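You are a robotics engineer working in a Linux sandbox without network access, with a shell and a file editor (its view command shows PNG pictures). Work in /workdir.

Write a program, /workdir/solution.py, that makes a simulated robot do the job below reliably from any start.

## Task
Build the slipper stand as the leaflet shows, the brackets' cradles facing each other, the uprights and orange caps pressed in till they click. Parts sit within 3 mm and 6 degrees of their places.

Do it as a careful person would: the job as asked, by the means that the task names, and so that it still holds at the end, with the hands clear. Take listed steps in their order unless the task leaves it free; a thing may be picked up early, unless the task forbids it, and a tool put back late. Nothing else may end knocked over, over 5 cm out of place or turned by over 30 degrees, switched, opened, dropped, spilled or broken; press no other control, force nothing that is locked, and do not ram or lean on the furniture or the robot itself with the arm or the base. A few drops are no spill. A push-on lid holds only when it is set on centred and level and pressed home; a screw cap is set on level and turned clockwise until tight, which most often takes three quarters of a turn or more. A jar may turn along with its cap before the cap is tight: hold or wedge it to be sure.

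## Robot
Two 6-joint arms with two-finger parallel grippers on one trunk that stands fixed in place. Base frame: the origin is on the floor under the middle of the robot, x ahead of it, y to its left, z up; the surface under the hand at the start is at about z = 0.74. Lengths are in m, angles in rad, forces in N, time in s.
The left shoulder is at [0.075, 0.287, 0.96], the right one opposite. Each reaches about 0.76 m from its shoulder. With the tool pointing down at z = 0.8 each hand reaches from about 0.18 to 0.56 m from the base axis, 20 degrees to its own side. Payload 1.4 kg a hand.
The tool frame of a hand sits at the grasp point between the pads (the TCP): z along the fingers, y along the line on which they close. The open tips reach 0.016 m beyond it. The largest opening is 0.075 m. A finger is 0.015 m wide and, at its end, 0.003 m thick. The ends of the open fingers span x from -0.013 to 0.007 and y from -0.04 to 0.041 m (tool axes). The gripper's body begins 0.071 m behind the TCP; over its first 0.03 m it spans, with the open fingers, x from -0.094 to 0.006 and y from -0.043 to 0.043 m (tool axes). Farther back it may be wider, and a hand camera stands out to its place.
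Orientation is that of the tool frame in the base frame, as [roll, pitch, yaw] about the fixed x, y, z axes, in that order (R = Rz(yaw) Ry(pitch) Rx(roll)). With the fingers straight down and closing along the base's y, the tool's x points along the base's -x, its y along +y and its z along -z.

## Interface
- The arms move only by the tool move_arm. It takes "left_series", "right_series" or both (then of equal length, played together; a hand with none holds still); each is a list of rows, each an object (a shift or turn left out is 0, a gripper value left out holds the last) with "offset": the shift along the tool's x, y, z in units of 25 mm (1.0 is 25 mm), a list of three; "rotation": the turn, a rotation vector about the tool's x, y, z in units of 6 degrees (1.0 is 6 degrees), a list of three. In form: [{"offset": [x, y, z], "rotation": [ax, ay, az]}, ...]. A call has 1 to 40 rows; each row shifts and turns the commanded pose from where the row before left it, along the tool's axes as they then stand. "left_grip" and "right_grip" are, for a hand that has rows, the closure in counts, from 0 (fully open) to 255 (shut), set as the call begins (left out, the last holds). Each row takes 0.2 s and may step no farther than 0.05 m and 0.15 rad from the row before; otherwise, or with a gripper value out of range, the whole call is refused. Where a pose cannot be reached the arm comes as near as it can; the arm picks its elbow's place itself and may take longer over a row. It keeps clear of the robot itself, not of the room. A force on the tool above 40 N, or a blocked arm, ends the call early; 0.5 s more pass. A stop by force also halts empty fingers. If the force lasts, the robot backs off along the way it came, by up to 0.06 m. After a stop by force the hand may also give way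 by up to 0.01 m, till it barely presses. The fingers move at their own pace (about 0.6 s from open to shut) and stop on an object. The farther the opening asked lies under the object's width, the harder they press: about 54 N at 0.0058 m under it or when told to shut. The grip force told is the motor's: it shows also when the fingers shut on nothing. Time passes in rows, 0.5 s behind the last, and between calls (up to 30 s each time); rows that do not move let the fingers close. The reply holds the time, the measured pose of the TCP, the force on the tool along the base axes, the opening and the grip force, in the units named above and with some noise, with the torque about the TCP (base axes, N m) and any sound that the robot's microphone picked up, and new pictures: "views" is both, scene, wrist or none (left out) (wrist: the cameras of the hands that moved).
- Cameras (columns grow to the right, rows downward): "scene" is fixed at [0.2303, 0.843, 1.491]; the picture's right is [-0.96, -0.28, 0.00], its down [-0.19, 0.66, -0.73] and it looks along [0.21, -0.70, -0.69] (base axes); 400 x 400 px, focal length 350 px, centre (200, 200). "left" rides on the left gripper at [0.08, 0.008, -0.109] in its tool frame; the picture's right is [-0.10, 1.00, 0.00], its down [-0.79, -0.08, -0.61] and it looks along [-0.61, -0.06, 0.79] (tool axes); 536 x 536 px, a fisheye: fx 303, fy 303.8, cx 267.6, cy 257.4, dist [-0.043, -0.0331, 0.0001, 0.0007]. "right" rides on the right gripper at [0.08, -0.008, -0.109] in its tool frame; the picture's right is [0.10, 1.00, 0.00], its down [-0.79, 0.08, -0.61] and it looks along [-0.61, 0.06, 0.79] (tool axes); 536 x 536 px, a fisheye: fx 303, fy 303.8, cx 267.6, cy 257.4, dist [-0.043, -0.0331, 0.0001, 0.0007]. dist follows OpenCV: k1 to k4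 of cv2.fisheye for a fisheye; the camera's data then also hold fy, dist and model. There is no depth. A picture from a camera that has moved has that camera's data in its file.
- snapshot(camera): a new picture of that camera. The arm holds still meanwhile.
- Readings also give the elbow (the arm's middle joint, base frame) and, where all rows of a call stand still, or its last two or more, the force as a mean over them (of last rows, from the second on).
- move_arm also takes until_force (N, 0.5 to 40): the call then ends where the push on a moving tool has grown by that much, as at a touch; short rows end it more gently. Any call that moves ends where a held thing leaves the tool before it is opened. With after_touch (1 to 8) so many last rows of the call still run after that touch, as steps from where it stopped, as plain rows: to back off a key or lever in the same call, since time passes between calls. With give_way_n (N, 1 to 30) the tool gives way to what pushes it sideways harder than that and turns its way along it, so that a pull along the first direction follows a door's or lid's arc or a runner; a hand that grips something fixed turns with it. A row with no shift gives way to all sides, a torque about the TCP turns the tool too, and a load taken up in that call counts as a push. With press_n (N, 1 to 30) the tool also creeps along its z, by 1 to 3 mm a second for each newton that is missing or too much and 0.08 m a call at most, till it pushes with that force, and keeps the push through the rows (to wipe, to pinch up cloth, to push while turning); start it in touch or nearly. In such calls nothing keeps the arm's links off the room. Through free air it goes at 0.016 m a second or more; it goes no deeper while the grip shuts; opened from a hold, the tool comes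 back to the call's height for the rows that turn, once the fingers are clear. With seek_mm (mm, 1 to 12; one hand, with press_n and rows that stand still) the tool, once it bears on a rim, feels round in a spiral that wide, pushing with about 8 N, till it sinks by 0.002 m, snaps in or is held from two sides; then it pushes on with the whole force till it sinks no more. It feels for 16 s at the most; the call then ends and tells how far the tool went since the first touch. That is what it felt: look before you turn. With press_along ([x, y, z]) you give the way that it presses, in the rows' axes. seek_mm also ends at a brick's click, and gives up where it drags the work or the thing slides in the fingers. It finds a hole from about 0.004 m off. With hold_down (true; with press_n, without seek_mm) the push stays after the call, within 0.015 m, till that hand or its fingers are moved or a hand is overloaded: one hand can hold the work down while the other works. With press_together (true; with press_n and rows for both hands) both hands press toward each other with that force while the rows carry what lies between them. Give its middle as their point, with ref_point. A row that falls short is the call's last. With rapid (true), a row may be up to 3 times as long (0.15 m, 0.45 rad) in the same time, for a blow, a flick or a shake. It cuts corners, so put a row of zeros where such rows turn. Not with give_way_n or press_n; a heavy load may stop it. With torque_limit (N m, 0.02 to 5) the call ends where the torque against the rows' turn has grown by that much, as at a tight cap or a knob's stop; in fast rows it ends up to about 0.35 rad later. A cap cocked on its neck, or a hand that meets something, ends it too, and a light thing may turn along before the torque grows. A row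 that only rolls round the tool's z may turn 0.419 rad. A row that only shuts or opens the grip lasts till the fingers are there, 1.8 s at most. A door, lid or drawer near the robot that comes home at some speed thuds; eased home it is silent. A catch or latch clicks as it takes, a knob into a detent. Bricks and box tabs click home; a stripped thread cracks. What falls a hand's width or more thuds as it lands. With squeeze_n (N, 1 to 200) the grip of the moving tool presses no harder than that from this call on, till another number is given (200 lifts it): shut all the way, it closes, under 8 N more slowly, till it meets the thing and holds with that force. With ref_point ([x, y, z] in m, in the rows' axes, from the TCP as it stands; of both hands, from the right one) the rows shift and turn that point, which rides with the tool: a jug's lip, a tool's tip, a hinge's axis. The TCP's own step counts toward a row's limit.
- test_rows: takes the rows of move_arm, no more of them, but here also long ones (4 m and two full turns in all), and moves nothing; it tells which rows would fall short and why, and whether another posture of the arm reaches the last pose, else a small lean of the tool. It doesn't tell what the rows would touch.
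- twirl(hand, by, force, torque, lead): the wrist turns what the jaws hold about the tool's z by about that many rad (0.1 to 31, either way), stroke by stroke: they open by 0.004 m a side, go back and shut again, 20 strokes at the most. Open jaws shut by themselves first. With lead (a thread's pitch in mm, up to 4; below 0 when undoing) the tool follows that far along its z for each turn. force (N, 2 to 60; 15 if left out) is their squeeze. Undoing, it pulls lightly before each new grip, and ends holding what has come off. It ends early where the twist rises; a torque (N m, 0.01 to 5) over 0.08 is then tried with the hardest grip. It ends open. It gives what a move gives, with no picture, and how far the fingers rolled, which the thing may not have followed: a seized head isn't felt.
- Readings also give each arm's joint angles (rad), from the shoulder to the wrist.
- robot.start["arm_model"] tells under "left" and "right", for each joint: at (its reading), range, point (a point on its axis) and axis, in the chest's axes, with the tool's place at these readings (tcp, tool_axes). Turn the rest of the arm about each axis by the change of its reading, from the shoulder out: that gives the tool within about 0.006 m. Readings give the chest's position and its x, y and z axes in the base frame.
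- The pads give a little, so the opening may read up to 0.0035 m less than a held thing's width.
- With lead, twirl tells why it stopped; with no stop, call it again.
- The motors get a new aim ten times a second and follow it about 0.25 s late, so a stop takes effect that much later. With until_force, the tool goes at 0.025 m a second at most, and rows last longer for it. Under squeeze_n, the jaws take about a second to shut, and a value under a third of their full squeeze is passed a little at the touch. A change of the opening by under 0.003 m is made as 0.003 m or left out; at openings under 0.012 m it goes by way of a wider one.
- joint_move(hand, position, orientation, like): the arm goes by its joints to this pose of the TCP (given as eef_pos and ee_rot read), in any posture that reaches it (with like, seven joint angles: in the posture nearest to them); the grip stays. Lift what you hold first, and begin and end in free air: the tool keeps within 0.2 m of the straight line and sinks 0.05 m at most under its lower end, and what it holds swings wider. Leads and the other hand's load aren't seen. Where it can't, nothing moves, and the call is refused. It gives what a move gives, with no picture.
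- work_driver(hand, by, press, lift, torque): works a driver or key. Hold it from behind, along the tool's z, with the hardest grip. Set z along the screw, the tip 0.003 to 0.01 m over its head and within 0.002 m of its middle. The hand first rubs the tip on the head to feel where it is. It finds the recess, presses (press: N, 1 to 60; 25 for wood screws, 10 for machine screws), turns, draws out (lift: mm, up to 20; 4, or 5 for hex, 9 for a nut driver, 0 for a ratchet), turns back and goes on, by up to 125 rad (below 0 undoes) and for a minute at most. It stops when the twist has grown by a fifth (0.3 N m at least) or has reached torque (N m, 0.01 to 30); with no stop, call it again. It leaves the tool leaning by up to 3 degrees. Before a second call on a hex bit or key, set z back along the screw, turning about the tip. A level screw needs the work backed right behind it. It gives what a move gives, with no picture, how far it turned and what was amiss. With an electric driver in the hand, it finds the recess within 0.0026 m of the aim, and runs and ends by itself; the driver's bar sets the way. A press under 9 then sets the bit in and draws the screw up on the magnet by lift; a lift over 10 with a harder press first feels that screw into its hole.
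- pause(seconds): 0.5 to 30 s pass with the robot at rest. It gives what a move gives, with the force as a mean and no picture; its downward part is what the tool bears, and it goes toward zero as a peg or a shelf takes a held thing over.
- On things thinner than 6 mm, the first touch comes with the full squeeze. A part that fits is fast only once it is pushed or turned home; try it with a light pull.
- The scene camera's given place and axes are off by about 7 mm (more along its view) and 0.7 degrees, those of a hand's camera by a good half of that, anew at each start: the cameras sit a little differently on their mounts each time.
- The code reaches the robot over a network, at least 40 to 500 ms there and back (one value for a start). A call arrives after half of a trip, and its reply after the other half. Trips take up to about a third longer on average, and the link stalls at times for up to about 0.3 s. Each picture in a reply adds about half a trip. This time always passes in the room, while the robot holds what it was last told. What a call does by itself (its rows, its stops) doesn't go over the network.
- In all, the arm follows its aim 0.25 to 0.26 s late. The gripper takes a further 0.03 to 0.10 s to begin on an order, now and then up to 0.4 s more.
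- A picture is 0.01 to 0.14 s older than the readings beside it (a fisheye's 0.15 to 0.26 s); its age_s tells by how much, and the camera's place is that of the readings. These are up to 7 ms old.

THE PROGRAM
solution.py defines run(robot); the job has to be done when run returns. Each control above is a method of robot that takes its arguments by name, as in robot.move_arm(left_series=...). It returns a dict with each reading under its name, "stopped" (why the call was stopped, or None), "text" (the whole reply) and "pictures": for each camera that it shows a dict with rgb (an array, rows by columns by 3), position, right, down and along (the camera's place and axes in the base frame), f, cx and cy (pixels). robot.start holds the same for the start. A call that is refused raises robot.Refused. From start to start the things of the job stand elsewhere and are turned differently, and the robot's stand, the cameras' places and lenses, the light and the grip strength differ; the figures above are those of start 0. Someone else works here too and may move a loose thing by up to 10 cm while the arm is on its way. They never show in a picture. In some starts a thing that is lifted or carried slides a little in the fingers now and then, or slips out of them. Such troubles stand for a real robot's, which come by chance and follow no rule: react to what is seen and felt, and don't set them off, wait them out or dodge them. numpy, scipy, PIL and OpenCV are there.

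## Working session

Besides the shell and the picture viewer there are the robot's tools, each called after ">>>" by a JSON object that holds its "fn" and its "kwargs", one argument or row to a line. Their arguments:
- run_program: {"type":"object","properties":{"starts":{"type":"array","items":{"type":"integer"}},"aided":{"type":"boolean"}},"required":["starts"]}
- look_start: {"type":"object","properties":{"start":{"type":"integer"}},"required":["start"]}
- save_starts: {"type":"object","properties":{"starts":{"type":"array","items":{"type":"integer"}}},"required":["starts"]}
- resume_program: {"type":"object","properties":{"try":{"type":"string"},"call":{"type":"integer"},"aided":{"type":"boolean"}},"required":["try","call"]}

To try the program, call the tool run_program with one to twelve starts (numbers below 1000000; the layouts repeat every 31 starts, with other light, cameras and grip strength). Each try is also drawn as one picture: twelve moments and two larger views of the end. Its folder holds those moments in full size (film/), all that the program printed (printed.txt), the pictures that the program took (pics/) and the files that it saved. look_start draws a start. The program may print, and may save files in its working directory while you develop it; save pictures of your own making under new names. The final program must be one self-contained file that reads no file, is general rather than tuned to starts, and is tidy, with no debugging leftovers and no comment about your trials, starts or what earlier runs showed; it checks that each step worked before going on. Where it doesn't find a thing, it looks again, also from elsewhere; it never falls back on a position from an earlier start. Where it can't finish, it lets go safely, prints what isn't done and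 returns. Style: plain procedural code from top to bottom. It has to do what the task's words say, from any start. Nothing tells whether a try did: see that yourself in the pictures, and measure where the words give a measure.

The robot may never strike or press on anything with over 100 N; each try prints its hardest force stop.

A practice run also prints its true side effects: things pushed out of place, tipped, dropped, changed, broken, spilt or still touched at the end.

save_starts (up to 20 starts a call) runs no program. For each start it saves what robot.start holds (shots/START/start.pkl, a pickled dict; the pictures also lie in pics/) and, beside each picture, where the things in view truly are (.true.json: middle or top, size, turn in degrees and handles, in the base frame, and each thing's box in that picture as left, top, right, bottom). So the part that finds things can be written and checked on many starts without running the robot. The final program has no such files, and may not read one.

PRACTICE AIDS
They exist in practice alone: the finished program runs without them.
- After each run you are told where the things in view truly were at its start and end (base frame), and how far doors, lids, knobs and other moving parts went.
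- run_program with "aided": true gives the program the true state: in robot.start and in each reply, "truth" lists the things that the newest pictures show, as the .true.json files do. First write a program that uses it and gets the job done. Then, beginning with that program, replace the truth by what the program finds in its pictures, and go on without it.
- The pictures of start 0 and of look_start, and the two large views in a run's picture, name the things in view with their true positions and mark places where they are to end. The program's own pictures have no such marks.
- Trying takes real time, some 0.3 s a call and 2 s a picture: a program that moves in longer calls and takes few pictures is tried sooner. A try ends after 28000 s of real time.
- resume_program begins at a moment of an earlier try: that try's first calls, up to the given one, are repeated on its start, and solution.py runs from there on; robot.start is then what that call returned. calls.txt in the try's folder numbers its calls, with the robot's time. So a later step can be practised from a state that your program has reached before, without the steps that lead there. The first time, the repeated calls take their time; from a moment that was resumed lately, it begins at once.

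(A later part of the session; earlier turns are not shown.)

```bash
cd /workdir && wc -l src/*.py && cat src/8_handle.py
```

```text
   61 src/1_base.py
  122 src/2_shapes.py
  223 src/3_sight.py
  260 src/4_arm.py
  222 src/5_look.py
  373 src/6_plan.py
  231 src/7_search.py
  364 src/8_handle.py
 1856 total


# ---------------------------------------------------------------- handling

SLACKS = {kind: np.r_[np.array(place) / 1000, np.array(turn) * DEG] for kind, place, turn in (
    ('tube', (0.5, 0.5, 1.5), (0.8, 0.8, 4)), ('bracket', (0.5, 0.5, 1.5), (1, 0.5, 0.25)),
    ('rod', (1, 0.6, 1.5), (0.4, 4, 0.4)), ('cap', (0.5, 0.5, 1.5), (2, 2, 5)), ('hand', (1, 1, 1), (1.5, 1.5, 2)))}
# How far above its place a part may be and yet be guided by its seat.
ENGAGED = {'tube': 0.012, 'bracket': 0.007, 'rod': 0.007, 'cap': 0.006}
TOPS = {'tube': 0.075 * Z, 'cap': 0.008 * Z}
# A picture tells little of how far away a tip is, so the later tries at a seat aim farther off and nearer.
TRIES = np.array([0, 0, -2, 2, -4, 4, 0, -6, 6, 0]) / 1000
ROD_SLOPE = 5 * DEG
MOST_LEAD = 0.215


def is_held(arm):
    """Whether the part is still between the fingers; if not, it is lost."""
    part = arm['held']
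    if part is not None and arm['width'] < 0.004:
        lose(part)
        arm['held'] = None
    return arm['held'] is not None


def withdraw(arm, opening):
    send(arm, [arm['aim']] * 3, opening)
    return glide(arm, backed(tool_of(arm), 0.05))


def pick(arm, part, grasp):
    """Takes a part and lifts it; says whether the hand has it."""
    width, origin = float(thickness(part['kind'], inv(grasp))), np.zeros(3)
    part.update(fresh=False, firm=False)
    if not travel(arm, backed(part['pose'] @ grasp, 0.05), width + 0.016):
        return False
    for distance in (0.022, 0.008):
        if not look(arm, part)['sure'] or is_missing(part):
            return False
        glide(arm, backed(part['pose'] @ grasp, distance))
    settle(arm, backed(part['pose'] @ grasp, 0.006), origin, 2 * SLACKS['hand'])
    settle(arm, part['pose'] @ grasp, origin, SLACKS['hand'], 4)
    if not is_pressing(arm):
        send(arm, [arm['aim']] * 4, 0)
    if abs(arm['width'] + 0.001 - width) > 0.004:
        withdraw(arm, width + 0.016)
        return False
    look(arm, part)
    offset = untwist(inv(tool_of(arm)) @ part['pose'] @ grasp) * (1, 0, 1, 0, 1, 0)
    part.update(arm=arm, hold=twist(offset) @ inv(grasp), taken=twist(offset) @ inv(grasp), rides=False)
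    arm['held'] = part
    glide(arm, raised(tool_of(arm), 0.04), 0.008)
    return is_held(arm)


def lower(arm, goal, tip, slack, depth):
    """Goes down to just past the goal in small steps, till the part is held up. Close over the rim it waits till it
    is centred; in the hole it lets that guide it."""
    stalls = waits = 0
    for _ in range(24):
        miss = miss_of(arm, goal, tip)
        gap = -miss[2] - depth
        if miss[2] > 0.001 or stalls >= (4 if abs(gap) > 0.002 and -miss[2] > 0.006 else 2):
            break
        wait = depth and 0.0005 < gap < 0.005 and waits < 4 and norm(miss[:2] / slack[:2]) > 1.8
        step = miss * np.r_[[gap > -0.002] * 2, 1, 1, 1, 1]
        step[2] = 0 if wait else -0.003 if gap > -0.003 else -0.005
        if not nudge(arm, step, tip, slack if wait else np.r_[slack[:2], 0.0008, slack[3:]]):
            break
        waits += wait
        stalls = stalls + 1 if not wait and miss_of(arm, goal, tip)[2] < miss[2] + 0.001 else 0


def push(arm, force, point):
    """Bears down at a point on the tool, by commanding each joint as far on as it will give under that force.
    Says whether the arm could: too long a lead counts as a blocked arm."""
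    give = jacobian(arm, arm['q'], carry(tool_of(arm), [point])[0])[2] * -force / STIFFNESS
    arm['sense'] = np.clip(give / 0.01, -1, 1)
    aim = arm['q'] + give + lag_of(arm, arm['sense'])
    lead = norm((tool_of(arm, aim) - tool_of(arm))[:3, 3])
    return lead < MOST_LEAD and aim[2] > 0.4 and send(arm, np.linspace(arm['aim'], aim, 3)[1:])


def press(arm, point, forces, stray):
    """Presses harder and harder till there is a click or the point strays; says whether it clicked."""
    start = tool_of(arm)
    for force in forces:
        miss = miss_of(arm, start, point)
        if 'snap' in arm['heard'] or norm(miss[:2]) > stray or miss[2] > 0.03 or norm(miss[3:]) > 5 * DEG:
            break
        if not push(arm, force, point):
            break
    return 'snap' in arm['heard']


def tipped(T, short, angle):
    """A rod's pose, drawn back from the wall at its tip, with the other end raised."""
    tip, axis = carry(T, [TIPS['rod']])[0], T[:3, 2]
    return pose(tip + short * axis, angle * np.cross(axis, Z)) @ pose(-tip) @ T


def feel(part, view, rise):
    """A part that stands on a rim is higher by rise than was thought; the picture then tells how far out it is."""
    tool = tool_of(part['arm'])
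    T = tried(part, raised(place_of(part), rise), pose(tool[:3, 3]), spread((2, 2, 0.2), 0.5), [view], (8, 5, 3))[1]
    part['hold'] = part['taken'] = inv(tool) @ T


def put(arm, part, seat):
    """Takes the held part to a seat and lowers it in, a rod with its tip first; says whether it went in.
    What has to click there is pressed."""
    kind, depth = part['kind'], seat['depth']
    slack = SLACKS[kind] if depth else 2 * SLACKS['hand']

    def goal(height):
        T = tipped(seat_pose(seat), 0.005, ROD_SLOPE) if kind == 'rod' and seat['final'] else seat_pose(seat)
        return pose(aside + height * Z) @ T @ inv(part['hold'])

    def tip():
        return carry(part['hold'], [TIPS[kind]])[0]

    def height():
        return -miss_of(arm, goal(0), tip())[2]

    arm['heard'] = ''
    for attempt, farther in enumerate(TRIES):
        sight = unit((carry(tool_of(arm), [tip()])[0] - camera_of(arm, arm['q'])[:3, 3]) * (1, 1, 0))
        aside = farther * sight + RANDOM.normal(0, 0.001 * (attempt > 5), 3) * (1, 1, 0)
        if attempt == 0 or norm(miss_of(arm, goal(depth + 0.012), tip())[:3]) > 0.02:
            look(arm)
            seat.update(suited(arm, seat)[1])
            if not travel(arm, goal(depth + 0.02)) and is_held(arm):
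                continue
            if is_held(arm) and look(arm)['sure']:
                glide(arm, goal(depth + 0.009), 0.006)
        if not is_held(arm):
            return False
        if not look(arm)['stand' if seat['rides'] else 'sure']:
            glide(arm, raised(tool_of(arm), 0.04))
            continue
        settle(arm, goal(depth + 0.007), tip(), slack * (3, 3, 3, 1.5, 1.5, 1.5), 4)
        lower(arm, goal(0.002 if kind == 'rod' else 0 if seat['final'] or not depth else 0.005), tip(), slack, depth)
        if not depth or not is_held(arm):
            return is_held(arm)
        if kind != 'rod' and (seat['final'] or height() > ENGAGED[kind]):
            press(arm, tip(), (5, 9), 0.012)
            if seat['final'] and kind in TOPS and height() < ENGAGED[kind]:
                press(arm, tip(), range(13, 30, 3), 0.008)
            push(arm, 0, tip())
        if 'snap' in arm['heard'] or not is_held(arm):
            return is_held(arm)
        view = look(arm)
        astray = norm(miss_of(arm, goal(0), tip())[:2] - aside[:2])
        if -0.008 < height() < ENGAGED[kind] and astray < (0.006 if kind == 'rod' else 0.011):
            return True
        if kind in TOPS and view['sure'] and -0.004 < height() - depth < 0.015:
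            feel(part, view, depth - 0.0003 - height())
        glide(arm, raised(tool_of(arm), depth + 0.008 - height()), 0.006)
    return False


def lay_down(arm, seat):
    """Slides a rod's tip up to the wall of its cradle, and lowers the other end into the cradle opposite."""
    for angle in (ROD_SLOPE, 0):
        glide(arm, raised(tipped(seat_pose(seat), -0.004, angle), 0.001) @ inv(arm['held']['hold']), 0.004)


def let_go(arm, seat):
    """Opens the fingers, draws back and looks. The part rests as its seat makes it, about where it was held."""
    part, T = arm['held'], seat_pose(seat)
    push(arm, 0, np.zeros(3))
    off = untwist(inv(pose(T[:3, 3])) @ place_of(part) @ inv(T) @ pose(T[:3, 3]))
    if norm(off[:3]) < 0.015:
        off *= (0, 0, part['kind'] != 'rod' and off[2] > 0.002, 0, 0, 0) if seat['depth'] else (1, 1, 0, 0, 0, 1)
    part.update(pose=shifted(pose(T[:3, 3]), off) @ T, arm=None, rides=seat['rides'], clicked='snap' in arm['heard'],
                doubted=False)
    part['stops'].append(T[:3, 3])
    arm['held'] = None
    withdraw(arm, arm['width'] + 0.016)
    part['fresh'] = look(arm, part)['sure'] and not is_missing(part)


def set_aside(arm, seats):
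    """Leaves the held part in one of these seats or in some other free one."""
    part = arm['held']
    for _, seat in sorted((suited(arm, s) for s in seats + half_way_seats(part)), key=first)[:3]:
        if put(arm, part, seat) or not is_held(arm):
            break
    if is_held(arm):
        let_go(arm, seat)


def make_move(move):
    """Takes a part to a seat, or, where it won't go in, sets it down elsewhere."""
    arm, part, seat = move['arm'], move['part'], move['seat']
    home = new_seat(part['pose'], DEPTHS[part['kind']] * part['firm'])
    if not pick(arm, part, move['grasp']):
        arm['failures'].append(home['pose'][:3, 3])
    elif put(arm, part, seat):
        if seat['final'] and part['kind'] == 'rod':
            lay_down(arm, seat)
        if is_held(arm):
            let_go(arm, seat)
    elif is_held(arm):
        arm['failures'].append(seat_pose(seat)[:3, 3])
        set_aside(arm, [home])


def press_home(part):
    """Presses a part that stands in its seat down with the tips of the shut fingers, till it clicks."""
    def top():
        return pose(carry(part['pose'], [TOPS[part['kind']]])[0])

    turns, ways = aimed(*(grid(np.arange(-120, 121, 10), np.arange(10, 46, 5)) * DEG).T) @ pose(-TOE), []
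    for arm in ARMS.values():
        tools = top() @ turns
        q = joints_for(arm, np.array([tools, raised(tools, 0.03)]))
        cost = strain(arm, q).sum(0) + 30 * (1 + tools[:, 2, 2]) + 20 * q[0, :, 4] ** 2 + 0.5 * arm['parked']
        cost[clearance(arm_balls(arm, q[0], 0), obstacles(arm, part))[0] < 0.003] = np.inf
        ways.append((cost.min(), arm, turns[cost.argmin()]))
    cost, arm, turn = min(ways, key=first)
    part['fresh'] = False
    if np.isinf(cost) or not travel(arm, raised(top() @ turn, 0.03)):
        return
    send(arm, [arm['aim']] * 2, 0)
    for height in (0.014, 0.007):
        if not look(arm, part)['sure'] or is_missing(part):
            return
        glide(arm, raised(top() @ turn, height), 0.006)
    settle(arm, raised(top() @ turn, 0.006), TOE, SLACKS['hand'] * (1, 1, 2, 2, 2, 2))
    arm['heard'] = ''
    lower(arm, raised(top() @ turn, -0.004), TOE, SLACKS['hand'], 0.006)
    part['presses'] += 1
    part['clicked'] = press(arm, TOE, range(8, 37, 4), 0.0045) or part['presses'] > 3
    push(arm, 0, TOE)
    glide(arm, raised(tool_of(arm), 0.03))


def shove(part):
    """Pushes a part that can't be taken where it lies a little way into the open, with the shut fingers."""
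    cost, arm, start, way = best_shove(part)
    part['fresh'] = False
    if np.isinf(cost) or not travel(arm, raised(start, 0.04)):
        return
    send(arm, [arm['aim']] * 2, 0)
    for height in (0.018, 0.004):
        if not look(arm, part)['sure'] or is_missing(part):
            return
        glide(arm, raised(start, height), 0.006)
    for share in np.linspace(0, 1, 6):
        settle(arm, pose(share * way) @ start, TOE, 3 * SLACKS['hand'], 2)
    part['pose'] = pose(0.5 * way) @ part['pose']
    glide(arm, raised(pose(-0.1 * way) @ tool_of(arm), 0.04))


# ---------------------------------------------------------------- the job

def take_stock(kind):
    """Marks as done the parts of a kind that are home; returns the seats that are still to be filled."""
    seats = []
    for seat in final_seats(kind):
        for part in (p for p in PARTS if p['kind'] == kind and not p['done']):
            if part['clicked'] if kind in TOPS else part['fresh']:
                if sits_in(part, seat, 0.02 if part['clicked'] else 0.004):
                    part.update(done=True, rides=True, firm=kind != 'rod')
                    part['pose'] = seat_pose(seat) if part['firm'] else part['pose']
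        if not any(p['kind'] == kind and p['done'] and sits_in(p, seat, 0.02) for p in PARTS):
            seats.append(seat)
    return seats


def survey(kind):
    """Looks at both ends of the stand and takes back what isn't seen in its place; says whether all parts of the
    kind are. The rods only lie in their cradles, so they are checked again with the caps."""
    parts = [p for p in PARTS if p['kind'] == kind]
    for y in (-0.1, 0.1) if ARMS['left']['parked'] else (0.1, -0.1):
        point = carry(PARTS[0]['pose'], [(0, y, parts[0]['pose'][2, 3])])[0]
        for view in view_of(point, 0.25, 0, np.sign(y) * X * (kind == 'rod')):
            for part in parts + [p for p in PARTS if (kind, p['kind']) == ('cap', 'rod') and p['done']]:
                count, found = tried(part, part['pose'], *leeway(part), [view], (3, 2.5))[2]
                if count > 20 and found < (0.25 if part['clicked'] or part['doubted'] else 0.55) * count:
                    part.update(done=False, fresh=False, firm=False, clicked=False, doubted=True)
    return all(part['done'] for part in parts)


def fit_all(kind):
    """Brings all parts of a kind home; says whether that worked."""
    for _ in range(36):
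        if not take_stock(kind) and survey(kind):
            return True
        seats = take_stock(kind)
        if not seats:
            continue
        parts = [p for p in PARTS if p['kind'] == kind and not p['done']]
        known = [p for p in parts if p['pose'] is not None]
        lost = [p for p in parts if p['pose'] is None and p['searches'] < (1 if known else 2)]
        standing = [p for p in known if kind in TOPS and sits_in(p, seats[0], ENGAGED[kind])]
        if lost:
            search(lost[0])
        elif standing:
            press_home(standing[0]) if standing[0]['fresh'] else inspect(standing[0])
        elif known:
            known = [p for p in known if is_in_the_way(p, seats[0])] or known
            move = best_move(known, seats[0])
            if not move['part']['fresh']:
                inspect(move['part'])
            elif np.isfinite(move['cost']):
                make_move(move)
            else:
                RANDOM.shuffle(SPOTS, axis=1)
                shove(known[RANDOM.integers(len(known))])
        else:
            break
    return not take_stock(kind)


def get_bearings(robot):
    """Finds the board and the parts, and lets each hand learn where it truly is."""
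    for hand in ('left', 'right'):
        ARMS[hand] = new_arm(robot, hand)
    PARTS.clear()
    new_part('bottom', pose(STAND_X * X))
    for x, y in HOLDERS:
        new_part('tube', pose((x, y, 0.075)))
    for y in FORKS:
        new_part('rod', pose((0, y, 0.016), Y * np.pi / 2))
    for kind in ['bracket'] * 2 + ['cap'] * 4:
        new_part(kind)
    board, score = find_board(*scene_picture(robot.start))
    for arm in ARMS.values():
        arm['board'] = board
    for arm in ARMS.values():
        park(arm)
    board, score = max((board, score), find_board(*scene_picture(robot.snapshot(camera='scene'))), key=lambda b: b[1])
    for arm in ARMS.values():
        arm['board'] = board
    for point, distance in (((0, 0.22, 0), 0.33), ((0, 0.33, 0), 0.26), ((-0.08, 0.2, 0), 0.22)):
        view_of(np.array(point), distance)
    pick_out([view for point, distance in (((0, -0.2, 0), 0.33), ((-0.08, -0.36, 0), 0.3), ((0.1, -0.33, 0), 0.3))
              for view in view_of(np.array(point), distance)])


def clear_hands():
    """Sets down what a hand still holds, and takes both arms out of the way."""
    for arm in ARMS.values():
        if is_held(arm):
            set_aside(arm, [])
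        park(arm)


def unfinished():
    return [kind for kind in ('tube', 'bracket', 'rod', 'cap') if take_stock(kind)]


def run(robot):
    get_bearings(robot)
    for _ in range(7):
        if not unfinished() or not fit_all(unfinished()[0]):
            break
    clear_hands()
    for kind in unfinished():
        print(f'Not done: {len(take_stock(kind))} of the {kind}s are not in their places.')
    if not unfinished():
        print('The stand is built.')
```

```bash
cd /workdir && cat src/1_base.py && cat src/4_arm.py
```

```text
"""Builds the slipper stand in the leaflet's order: uprights, brackets, rods, caps.

Places are given in the frame of the work board: the origin is the middle of its top, x points away
from the robot and z up. Poses are 4 x 4 matrices. Each hand fits the outlines of the known shapes to
its pictures, which tells it where it truly is and where the parts are.
"""
import cv2
import numpy as np
from numpy.linalg import inv, norm
from scipy.linalg import block_diag
from scipy.spatial import ConvexHull, KDTree
from scipy.spatial.transform import Rotation

DEG = np.pi / 180
X, Y, Z = np.eye(3)
ARMS = {}
PARTS = []
RANDOM = np.random.default_rng(0)


# ---------------------------------------------------------------- poses

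def pose(place=(0, 0, 0), turn=(0, 0, 0)):
    """Poses from places and rotation vectors."""
    place, turn = np.broadcast_arrays(np.asarray(place, float), np.asarray(turn, float))
    T = np.zeros(place.shape[:-1] + (4, 4))
    T[..., :3, :3] = Rotation.from_rotvec(turn.reshape(-1, 3).copy()).as_matrix().reshape(place.shape + (3,))
    T[..., :3, 3] = place
    T[..., 3, 3] = 1
    return T


def spin(axis, angle):
    return pose(turn=np.multiply.outer(angle, axis))


def twist(six):
    return pose(six[..., :3], six[..., 3:])


def untwist(T):
    turn = Rotation.from_matrix(T[..., :3, :3].reshape(-1, 3, 3)).as_rotvec()
    return np.concatenate([T[..., :3, 3], turn.reshape(T.shape[:-2] + (3,))], -1)


def carry(T, points):
    return np.asarray(points) @ np.swapaxes(T[..., :3, :3], -1, -2) + T[..., None, :3, 3]


def unit(v):
    return v / (norm(v, axis=-1, keepdims=True) + 1e-12)


def first(row):
    return row[0]


def grid(*ranges):
    return np.stack(np.meshgrid(*ranges, indexing='ij'), -1).reshape(-1, len(ranges))


# ---------------------------------------------------------------- arms

JOINTS = [0, 1, 3, 4, 5, 6]
AXES = np.array([Z, Y, Y, Y, X, Z])
UPRIGHT = np.array([0, 0, 0, 0, 0, np.pi / 2, 0])
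FRICTION = np.array([9, 26, 19, 23, 18, 13]) / 1000
PLAY = np.array([3.1, 0.5, 0, 0.3, 1.3, 0.7]) / 1000
JERK = np.array([1.5, 2, 2.7, 3, 1.8, 1.8]) / 1000
SUBSETS = grid(*[(0, 1)] * 6)
STIFFNESS = np.array([80, 80, 80, 10, 10, 10])
BACKLASH = np.array([2, 3, 3, 4, 4, 4]) / 1000
FIRST_DOUBT = np.diag(np.r_[0.018, 0.018, 0.008, 0.01, 0.01, 0.025, 0.015, 0.012, 0.012, 0.045, 0.025, 0.04,
                            0.0025, 0.0025, 0.005, [0.006] * 3, BACKLASH] ** 2)
FULL_OPENING = 0.075


def read_pose(reply, hand):
    return pose(reply[hand + '_eef_pos'], Rotation.from_euler('xyz', reply[hand + '_ee_rot']).as_rotvec())


def new_arm(robot, hand):
    """An arm's state. Its joint angles count from the posture in which it points straight up.

    errors holds how the truth differs from the readings: the base's pose, the joints' zeros, the
    camera's mount and the joints' backlash of the moment."""
    start, model = robot.start, robot.start['arm_model'][hand]
    chest = np.eye(4)
    chest[:3] = np.c_[np.transpose(start['chest axes']), start['chest position']]
    T, points, signs = chest, [], []
    for j, axis in zip(JOINTS, AXES):
        point, way = np.array(model['point'][j]), unit(np.array(model['axis'][j]))
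        points.append(carry(T, [point])[0])
        signs.append(np.sign(T[:3, :3] @ way @ axis))
        T = T @ pose(point) @ spin(way, UPRIGHT[j] - model['at'][j]) @ pose(-point)
    points[0][2] = points[1][2]
    points[4] = points[5] = np.array([points[3][0], points[3][1], points[4][2]])
    links = np.diff(np.vstack([[0, 0, 0], *points, carry(T, [model['tcp']])]), axis=0)
    links[1:, 1] = 0
    tool = read_pose(start, hand)
    arm = dict(robot=robot, hand=hand, links=links, signs=signs, board=np.eye(4), command=tool, held=None, parked=False,
               limits=np.sort((np.array(model['range']) - UPRIGHT[:, None])[JOINTS] * np.c_[signs], axis=1),
               mount=inv(tool) @ new_view(start['pictures'][hand])['camera'], errors=np.zeros(24),
               doubt=FIRST_DOUBT, located=False, lag=np.array([-FRICTION, FRICTION]), sense=np.zeros(6), grip=0,
               mount_checks=0, heard='', failures=[], in_step=True)
    arm['q'] = arm['aim'] = joints(arm, tool)
    take_reply(arm, start)
    return arm


def frames(arm, q):
    """The frames of the six joints and the tool as the readings have them, in the base frame."""
    out = [np.eye(4)]
    for j, axis in enumerate(AXES):
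        out.append(out[-1] @ pose(arm['links'][j], q[..., j, None] * axis))
    return out[1:] + [out[-1] @ pose(arm['links'][6])]


def joints(arm, T):
    """The inverse of frames."""
    links = arm['links']
    wrist = T[..., :3, 3] - T[..., :3, :3] @ links[6] - links[0]
    swing = np.arctan2(wrist[..., 1], wrist[..., 0])
    R = spin(Z, -swing) @ T
    pitch = np.arctan2(R[..., 0, 2], R[..., 2, 2]) % (2 * np.pi)
    out = norm(wrist[..., :2], axis=-1) - links[1, 0] - links[4, 2] * np.sin(pitch)
    up = wrist[..., 2] - links[4, 2] * np.cos(pitch)
    a, b = norm(links[2]), norm(links[3])
    bend = np.arccos(np.clip((out ** 2 + up ** 2 - a * a - b * b) / (2 * a * b), -1, 1))
    shoulder = np.arctan2(out, up) - np.arctan2(b * np.sin(bend), a + b * np.cos(bend))
    elbow = bend - np.arctan2(links[3, 0], links[3, 2])
    return np.stack([swing, shoulder, elbow, pitch - shoulder - elbow, -np.arcsin(np.clip(R[..., 1, 2], -1, 1)),
                     np.arctan2(R[..., 1, 0], R[..., 1, 1])], -1)


def base_of(arm, errors=None):
    """The base frame's true pose on the board."""
    return twist((arm['errors'] if errors is None else errors)[..., :6]) @ inv(arm['board'])


def true_frames(arm, q, errors=None):
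    errors = arm['errors'] if errors is None else errors
    return [base_of(arm, errors) @ T for T in frames(arm, q + errors[..., 6:12] + errors[..., 18:])]


def tool_of(arm, q=None):
    return true_frames(arm, arm['q'] if q is None else q)[6]


def joints_for(arm, T):
    """The readings at which the tool truly has this pose."""
    return joints(arm, inv(base_of(arm)) @ T) - arm['errors'][6:12] - arm['errors'][18:]


def camera_of(arm, q, errors=None):
    errors = arm['errors'] if errors is None else errors
    return true_frames(arm, q, errors)[6] @ arm['mount'] @ twist(errors[..., 12:18])


def jacobian(arm, q, point):
    F = np.array(true_frames(arm, q)[:6])
    axes = np.einsum('jab,jb->ja', F[:, :3, :3], AXES)
    return np.c_[np.cross(axes, point - F[:, :3, 3]), axes].T


def learn(arm, measure, shift, before, after):
    """Takes a measured twist of a pose that depends on the arm's errors into these errors."""
    now = measure(arm['errors'])
    J = untwist(inv(now) @ measure(arm['errors'] + 1e-5 * np.eye(24))).T / 1e-5
    gain = arm['doubt'] @ J.T @ inv(before)
    for _ in range(3):
        arm['errors'] = arm['errors'] + gain @ untwist(inv(measure(arm['errors'])) @ now @ twist(shift))
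    arm['doubt'] = arm['doubt'] - gain @ (before - after) @ gain.T


def doubt_of(arm, measure, doubt):
    J = untwist(inv(measure(arm['errors'])) @ measure(arm['errors'] + 1e-5 * np.eye(24))).T / 1e-5
    return J @ doubt @ J.T


def heard_in(reply):
    return ' '.join(line for line in reply['text'].splitlines() if 'heard' in line)


def read_joints(arm, reply):
    """The motors' angles that agree best with the pose and the joint angles in the reply."""
    told = (np.array(reply[arm['hand'] + '_joint angles']) - UPRIGHT)[JOINTS] * arm['signs']
    q = joints(arm, read_pose(reply, arm['hand']))
    if np.abs(q - told).max() > 0.2:
        return told
    J = jacobian(arm, q, tool_of(arm, q)[:3, 3]) * np.c_[[3, 3, 3, 1, 1, 1]]
    return q + np.linalg.solve(J.T @ J + np.eye(6), told - q)


def take_reply(arm, reply):
    """Notes the readings. The links trail the motors a little, and what was known of the backlash fades on the way."""
    hand, arm['motors'] = arm['hand'], read_joints(arm, reply)
    lag = (arm['aim'] - arm['motors']) * (not reply['stopped'])
    q = arm['motors'] - PLAY * np.tanh(lag / 0.005) - 0.05 * np.clip(lag, -0.15, 0.15)
    kept = np.r_[np.ones(18), np.full(6, np.exp(-norm(q - arm['q']) / 0.4))]
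    arm.update(q=q, errors=arm['errors'] * kept, width=reply[hand + '_grip_width'], stopped=reply['stopped'],
               doubt=arm['doubt'] * np.outer(kept, kept) + np.diag(np.pad(BACKLASH, (18, 0)) ** 2 * (1 - kept ** 2)),
               text=reply['text'], heard=arm['heard'] + heard_in(reply),
               angles=[float(angle) for angle in reply[hand + '_joint angles']])


def resync(arm):
    """Makes the commanded pose a known one again after a call that ended early or fell short.
    Such a call resets the other arm's commanded pose as well."""
    for other in ARMS.values():
        other['in_step'] = other is arm
    T = frames(arm, arm['motors'])[6]
    arm.update(command=T, aim=arm['motors'])
    try:
        take_reply(arm, arm['robot'].joint_move(hand=arm['hand'], position=T[:3, 3].tolist(), like=arm['angles'],
                                                orientation=Rotation.from_matrix(T[:3, :3]).as_euler('xyz').tolist()))
    except arm['robot'].Refused:
        arm['parked'] = False


def send(arm, aims, opening=None):
    """Commands a series of joint angles, one or more rows each, and the fingers' opening."""
    if not arm['in_step']:
        resync(arm)
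    hand, series = arm['hand'], [arm['aim']]
    for aim in aims:
        step = untwist(inv(frames(arm, series[-1])[6]) @ frames(arm, aim)[6])
        count = int(max(norm(step[:3]) / 0.045, norm(step[3:]) / 0.14)) + 1
        series += list(np.linspace(series[-1], aim, count + 1)[1:])
    if opening is not None:
        arm['grip'] = int(round(255 * (1 - np.clip(opening / FULL_OPENING, 0, 1))))
    for k in range(1, len(series), 40):
        poses = frames(arm, np.array(series[k:k + 40]))[6]
        steps = untwist(inv(np.concatenate([[arm['command']], poses[:-1]])) @ poses)
        rows = [{'offset': (s[:3] / 0.025).tolist(), 'rotation': (s[3:] / (6 * DEG)).tolist()} for s in steps]
        try:
            reply = arm['robot'].move_arm(**{hand + '_series': rows, hand + '_grip': arm['grip']})
        except arm['robot'].Refused:
            return False
        arm.update(command=poses[-1], aim=series[k + len(poses) - 1], parked=False)
        take_reply(arm, reply)
        if arm['stopped'] or 'out of reach' in arm['text']:
            resync(arm)
            return False
    return True


def lag_of(arm, sense):
    """How far the command has to lead joints that move in this sense (-1 to 1)."""
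    return arm['lag'].mean(0) + sense * (arm['lag'][1] - arm['lag'][0]) / 2


def follow(arm, path, opening=None):
    """Moves through joint angles, leading each joint by its friction, which it learns on the way."""
    aims, last, run = [], arm['q'], np.zeros(6)
    for q in path:
        arm['sense'] = np.clip(arm['sense'] + (q - last) / 0.003, -1, 1)
        run = np.where(run * (q - last) < 0, 0, run) + q - last
        aims.append(q + lag_of(arm, arm['sense']))
        last = q
    if not send(arm, aims + aims[-1:], opening):
        return False
    lag = arm['aim'] - arm['q']
    if np.abs(lag).max() > 0.13:
        resync(arm)
        return False
    for j in np.flatnonzero((np.abs(run) > 0.02) & (np.abs(lag) < 2 * FRICTION + 0.01)):
        arm['lag'][int(run[j] > 0), j] += 0.5 * (lag[j] - arm['lag'][int(run[j] > 0), j])
    return True


def eased(corners, counts):
    """Rows along a broken line in joint space that start and end gently; counts are the legs' lengths in rows."""
    marks = np.r_[0, np.cumsum(counts) + 1e-6 * np.arange(1, len(counts) + 1)]
    t = np.linspace(0, 1, int(np.ceil(1.3 * marks[-1])) + 2)[1:]
    t = (t - 0.6 * np.sin(2 * np.pi * t) / (2 * np.pi)) * marks[-1]
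    return np.array([np.interp(t, marks, column) for column in np.transpose(corners)]).T


def glide(arm, goal, pace=0.012, opening=None):
    """Moves the tool in a straight line, by about pace a row."""
    now = tool_of(arm)
    step = untwist(inv(now) @ goal)
    count = max(norm(step[:3]) / pace, norm(step[3:]) / (4 * pace))
    return follow(arm, joints_for(arm, now @ twist(eased([np.zeros(6), step], [count]))), opening)


def miss_of(arm, goal, point):
    """How far a point on the tool is from where it would be with the tool at the goal, and the turn that is missing."""
    now = tool_of(arm)
    return np.r_[(carry(goal, [point]) - carry(now, [point]))[0], untwist(goal @ inv(now))[3:]]


def nudge(arm, miss, point, slack):
    """One small correction. Each joint that moves adds a jerk of its own, so only those that pay take part."""
    J = jacobian(arm, arm['q'], carry(tool_of(arm), [point])[0]) / slack[:, None]
    some = J * SUBSETS[:, None]
    damped = np.swapaxes(some, 1, 2) @ some + 40 ** 2 * np.eye(6)
    steps = np.linalg.solve(damped, (miss / slack @ some)[..., None])[..., 0]
    jerks = (JERK * np.where(steps * arm['sense'] < 0, 1.3, 1) * SUBSETS + 0.15 * np.abs(steps)) * norm(J, axis=0)
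    step = steps[(((steps @ J.T - miss / slack) ** 2 + 0.5 * jerks ** 2).sum(1)[1:]).argmin() + 1]
    sense, lag = np.sign(step), arm['aim'] - arm['q']
    lead = np.where(sense * lag > 0.75 * sense * lag_of(arm, sense), lag, 0.85 * lag_of(arm, sense))
    arm['sense'] = np.where(sense == 0, arm['sense'], sense)
    return send(arm, [np.where(sense == 0, arm['aim'], arm['q'] + step + lead)])


def is_pressing(arm):
    """Whether a joint trails its command by more than friction explains."""
    return np.abs(arm['aim'] - arm['q']).max() > 0.085


def settle(arm, goal, point, slack, tries=6):
    """Corrects the tool's pose by the readings till it is within the slack (place of the point, turn)."""
    for _ in range(tries):
        miss = miss_of(arm, goal, point)
        if (np.abs(miss) < slack).all() or is_pressing(arm):
            break
        nudge(arm, miss, point, slack)
```

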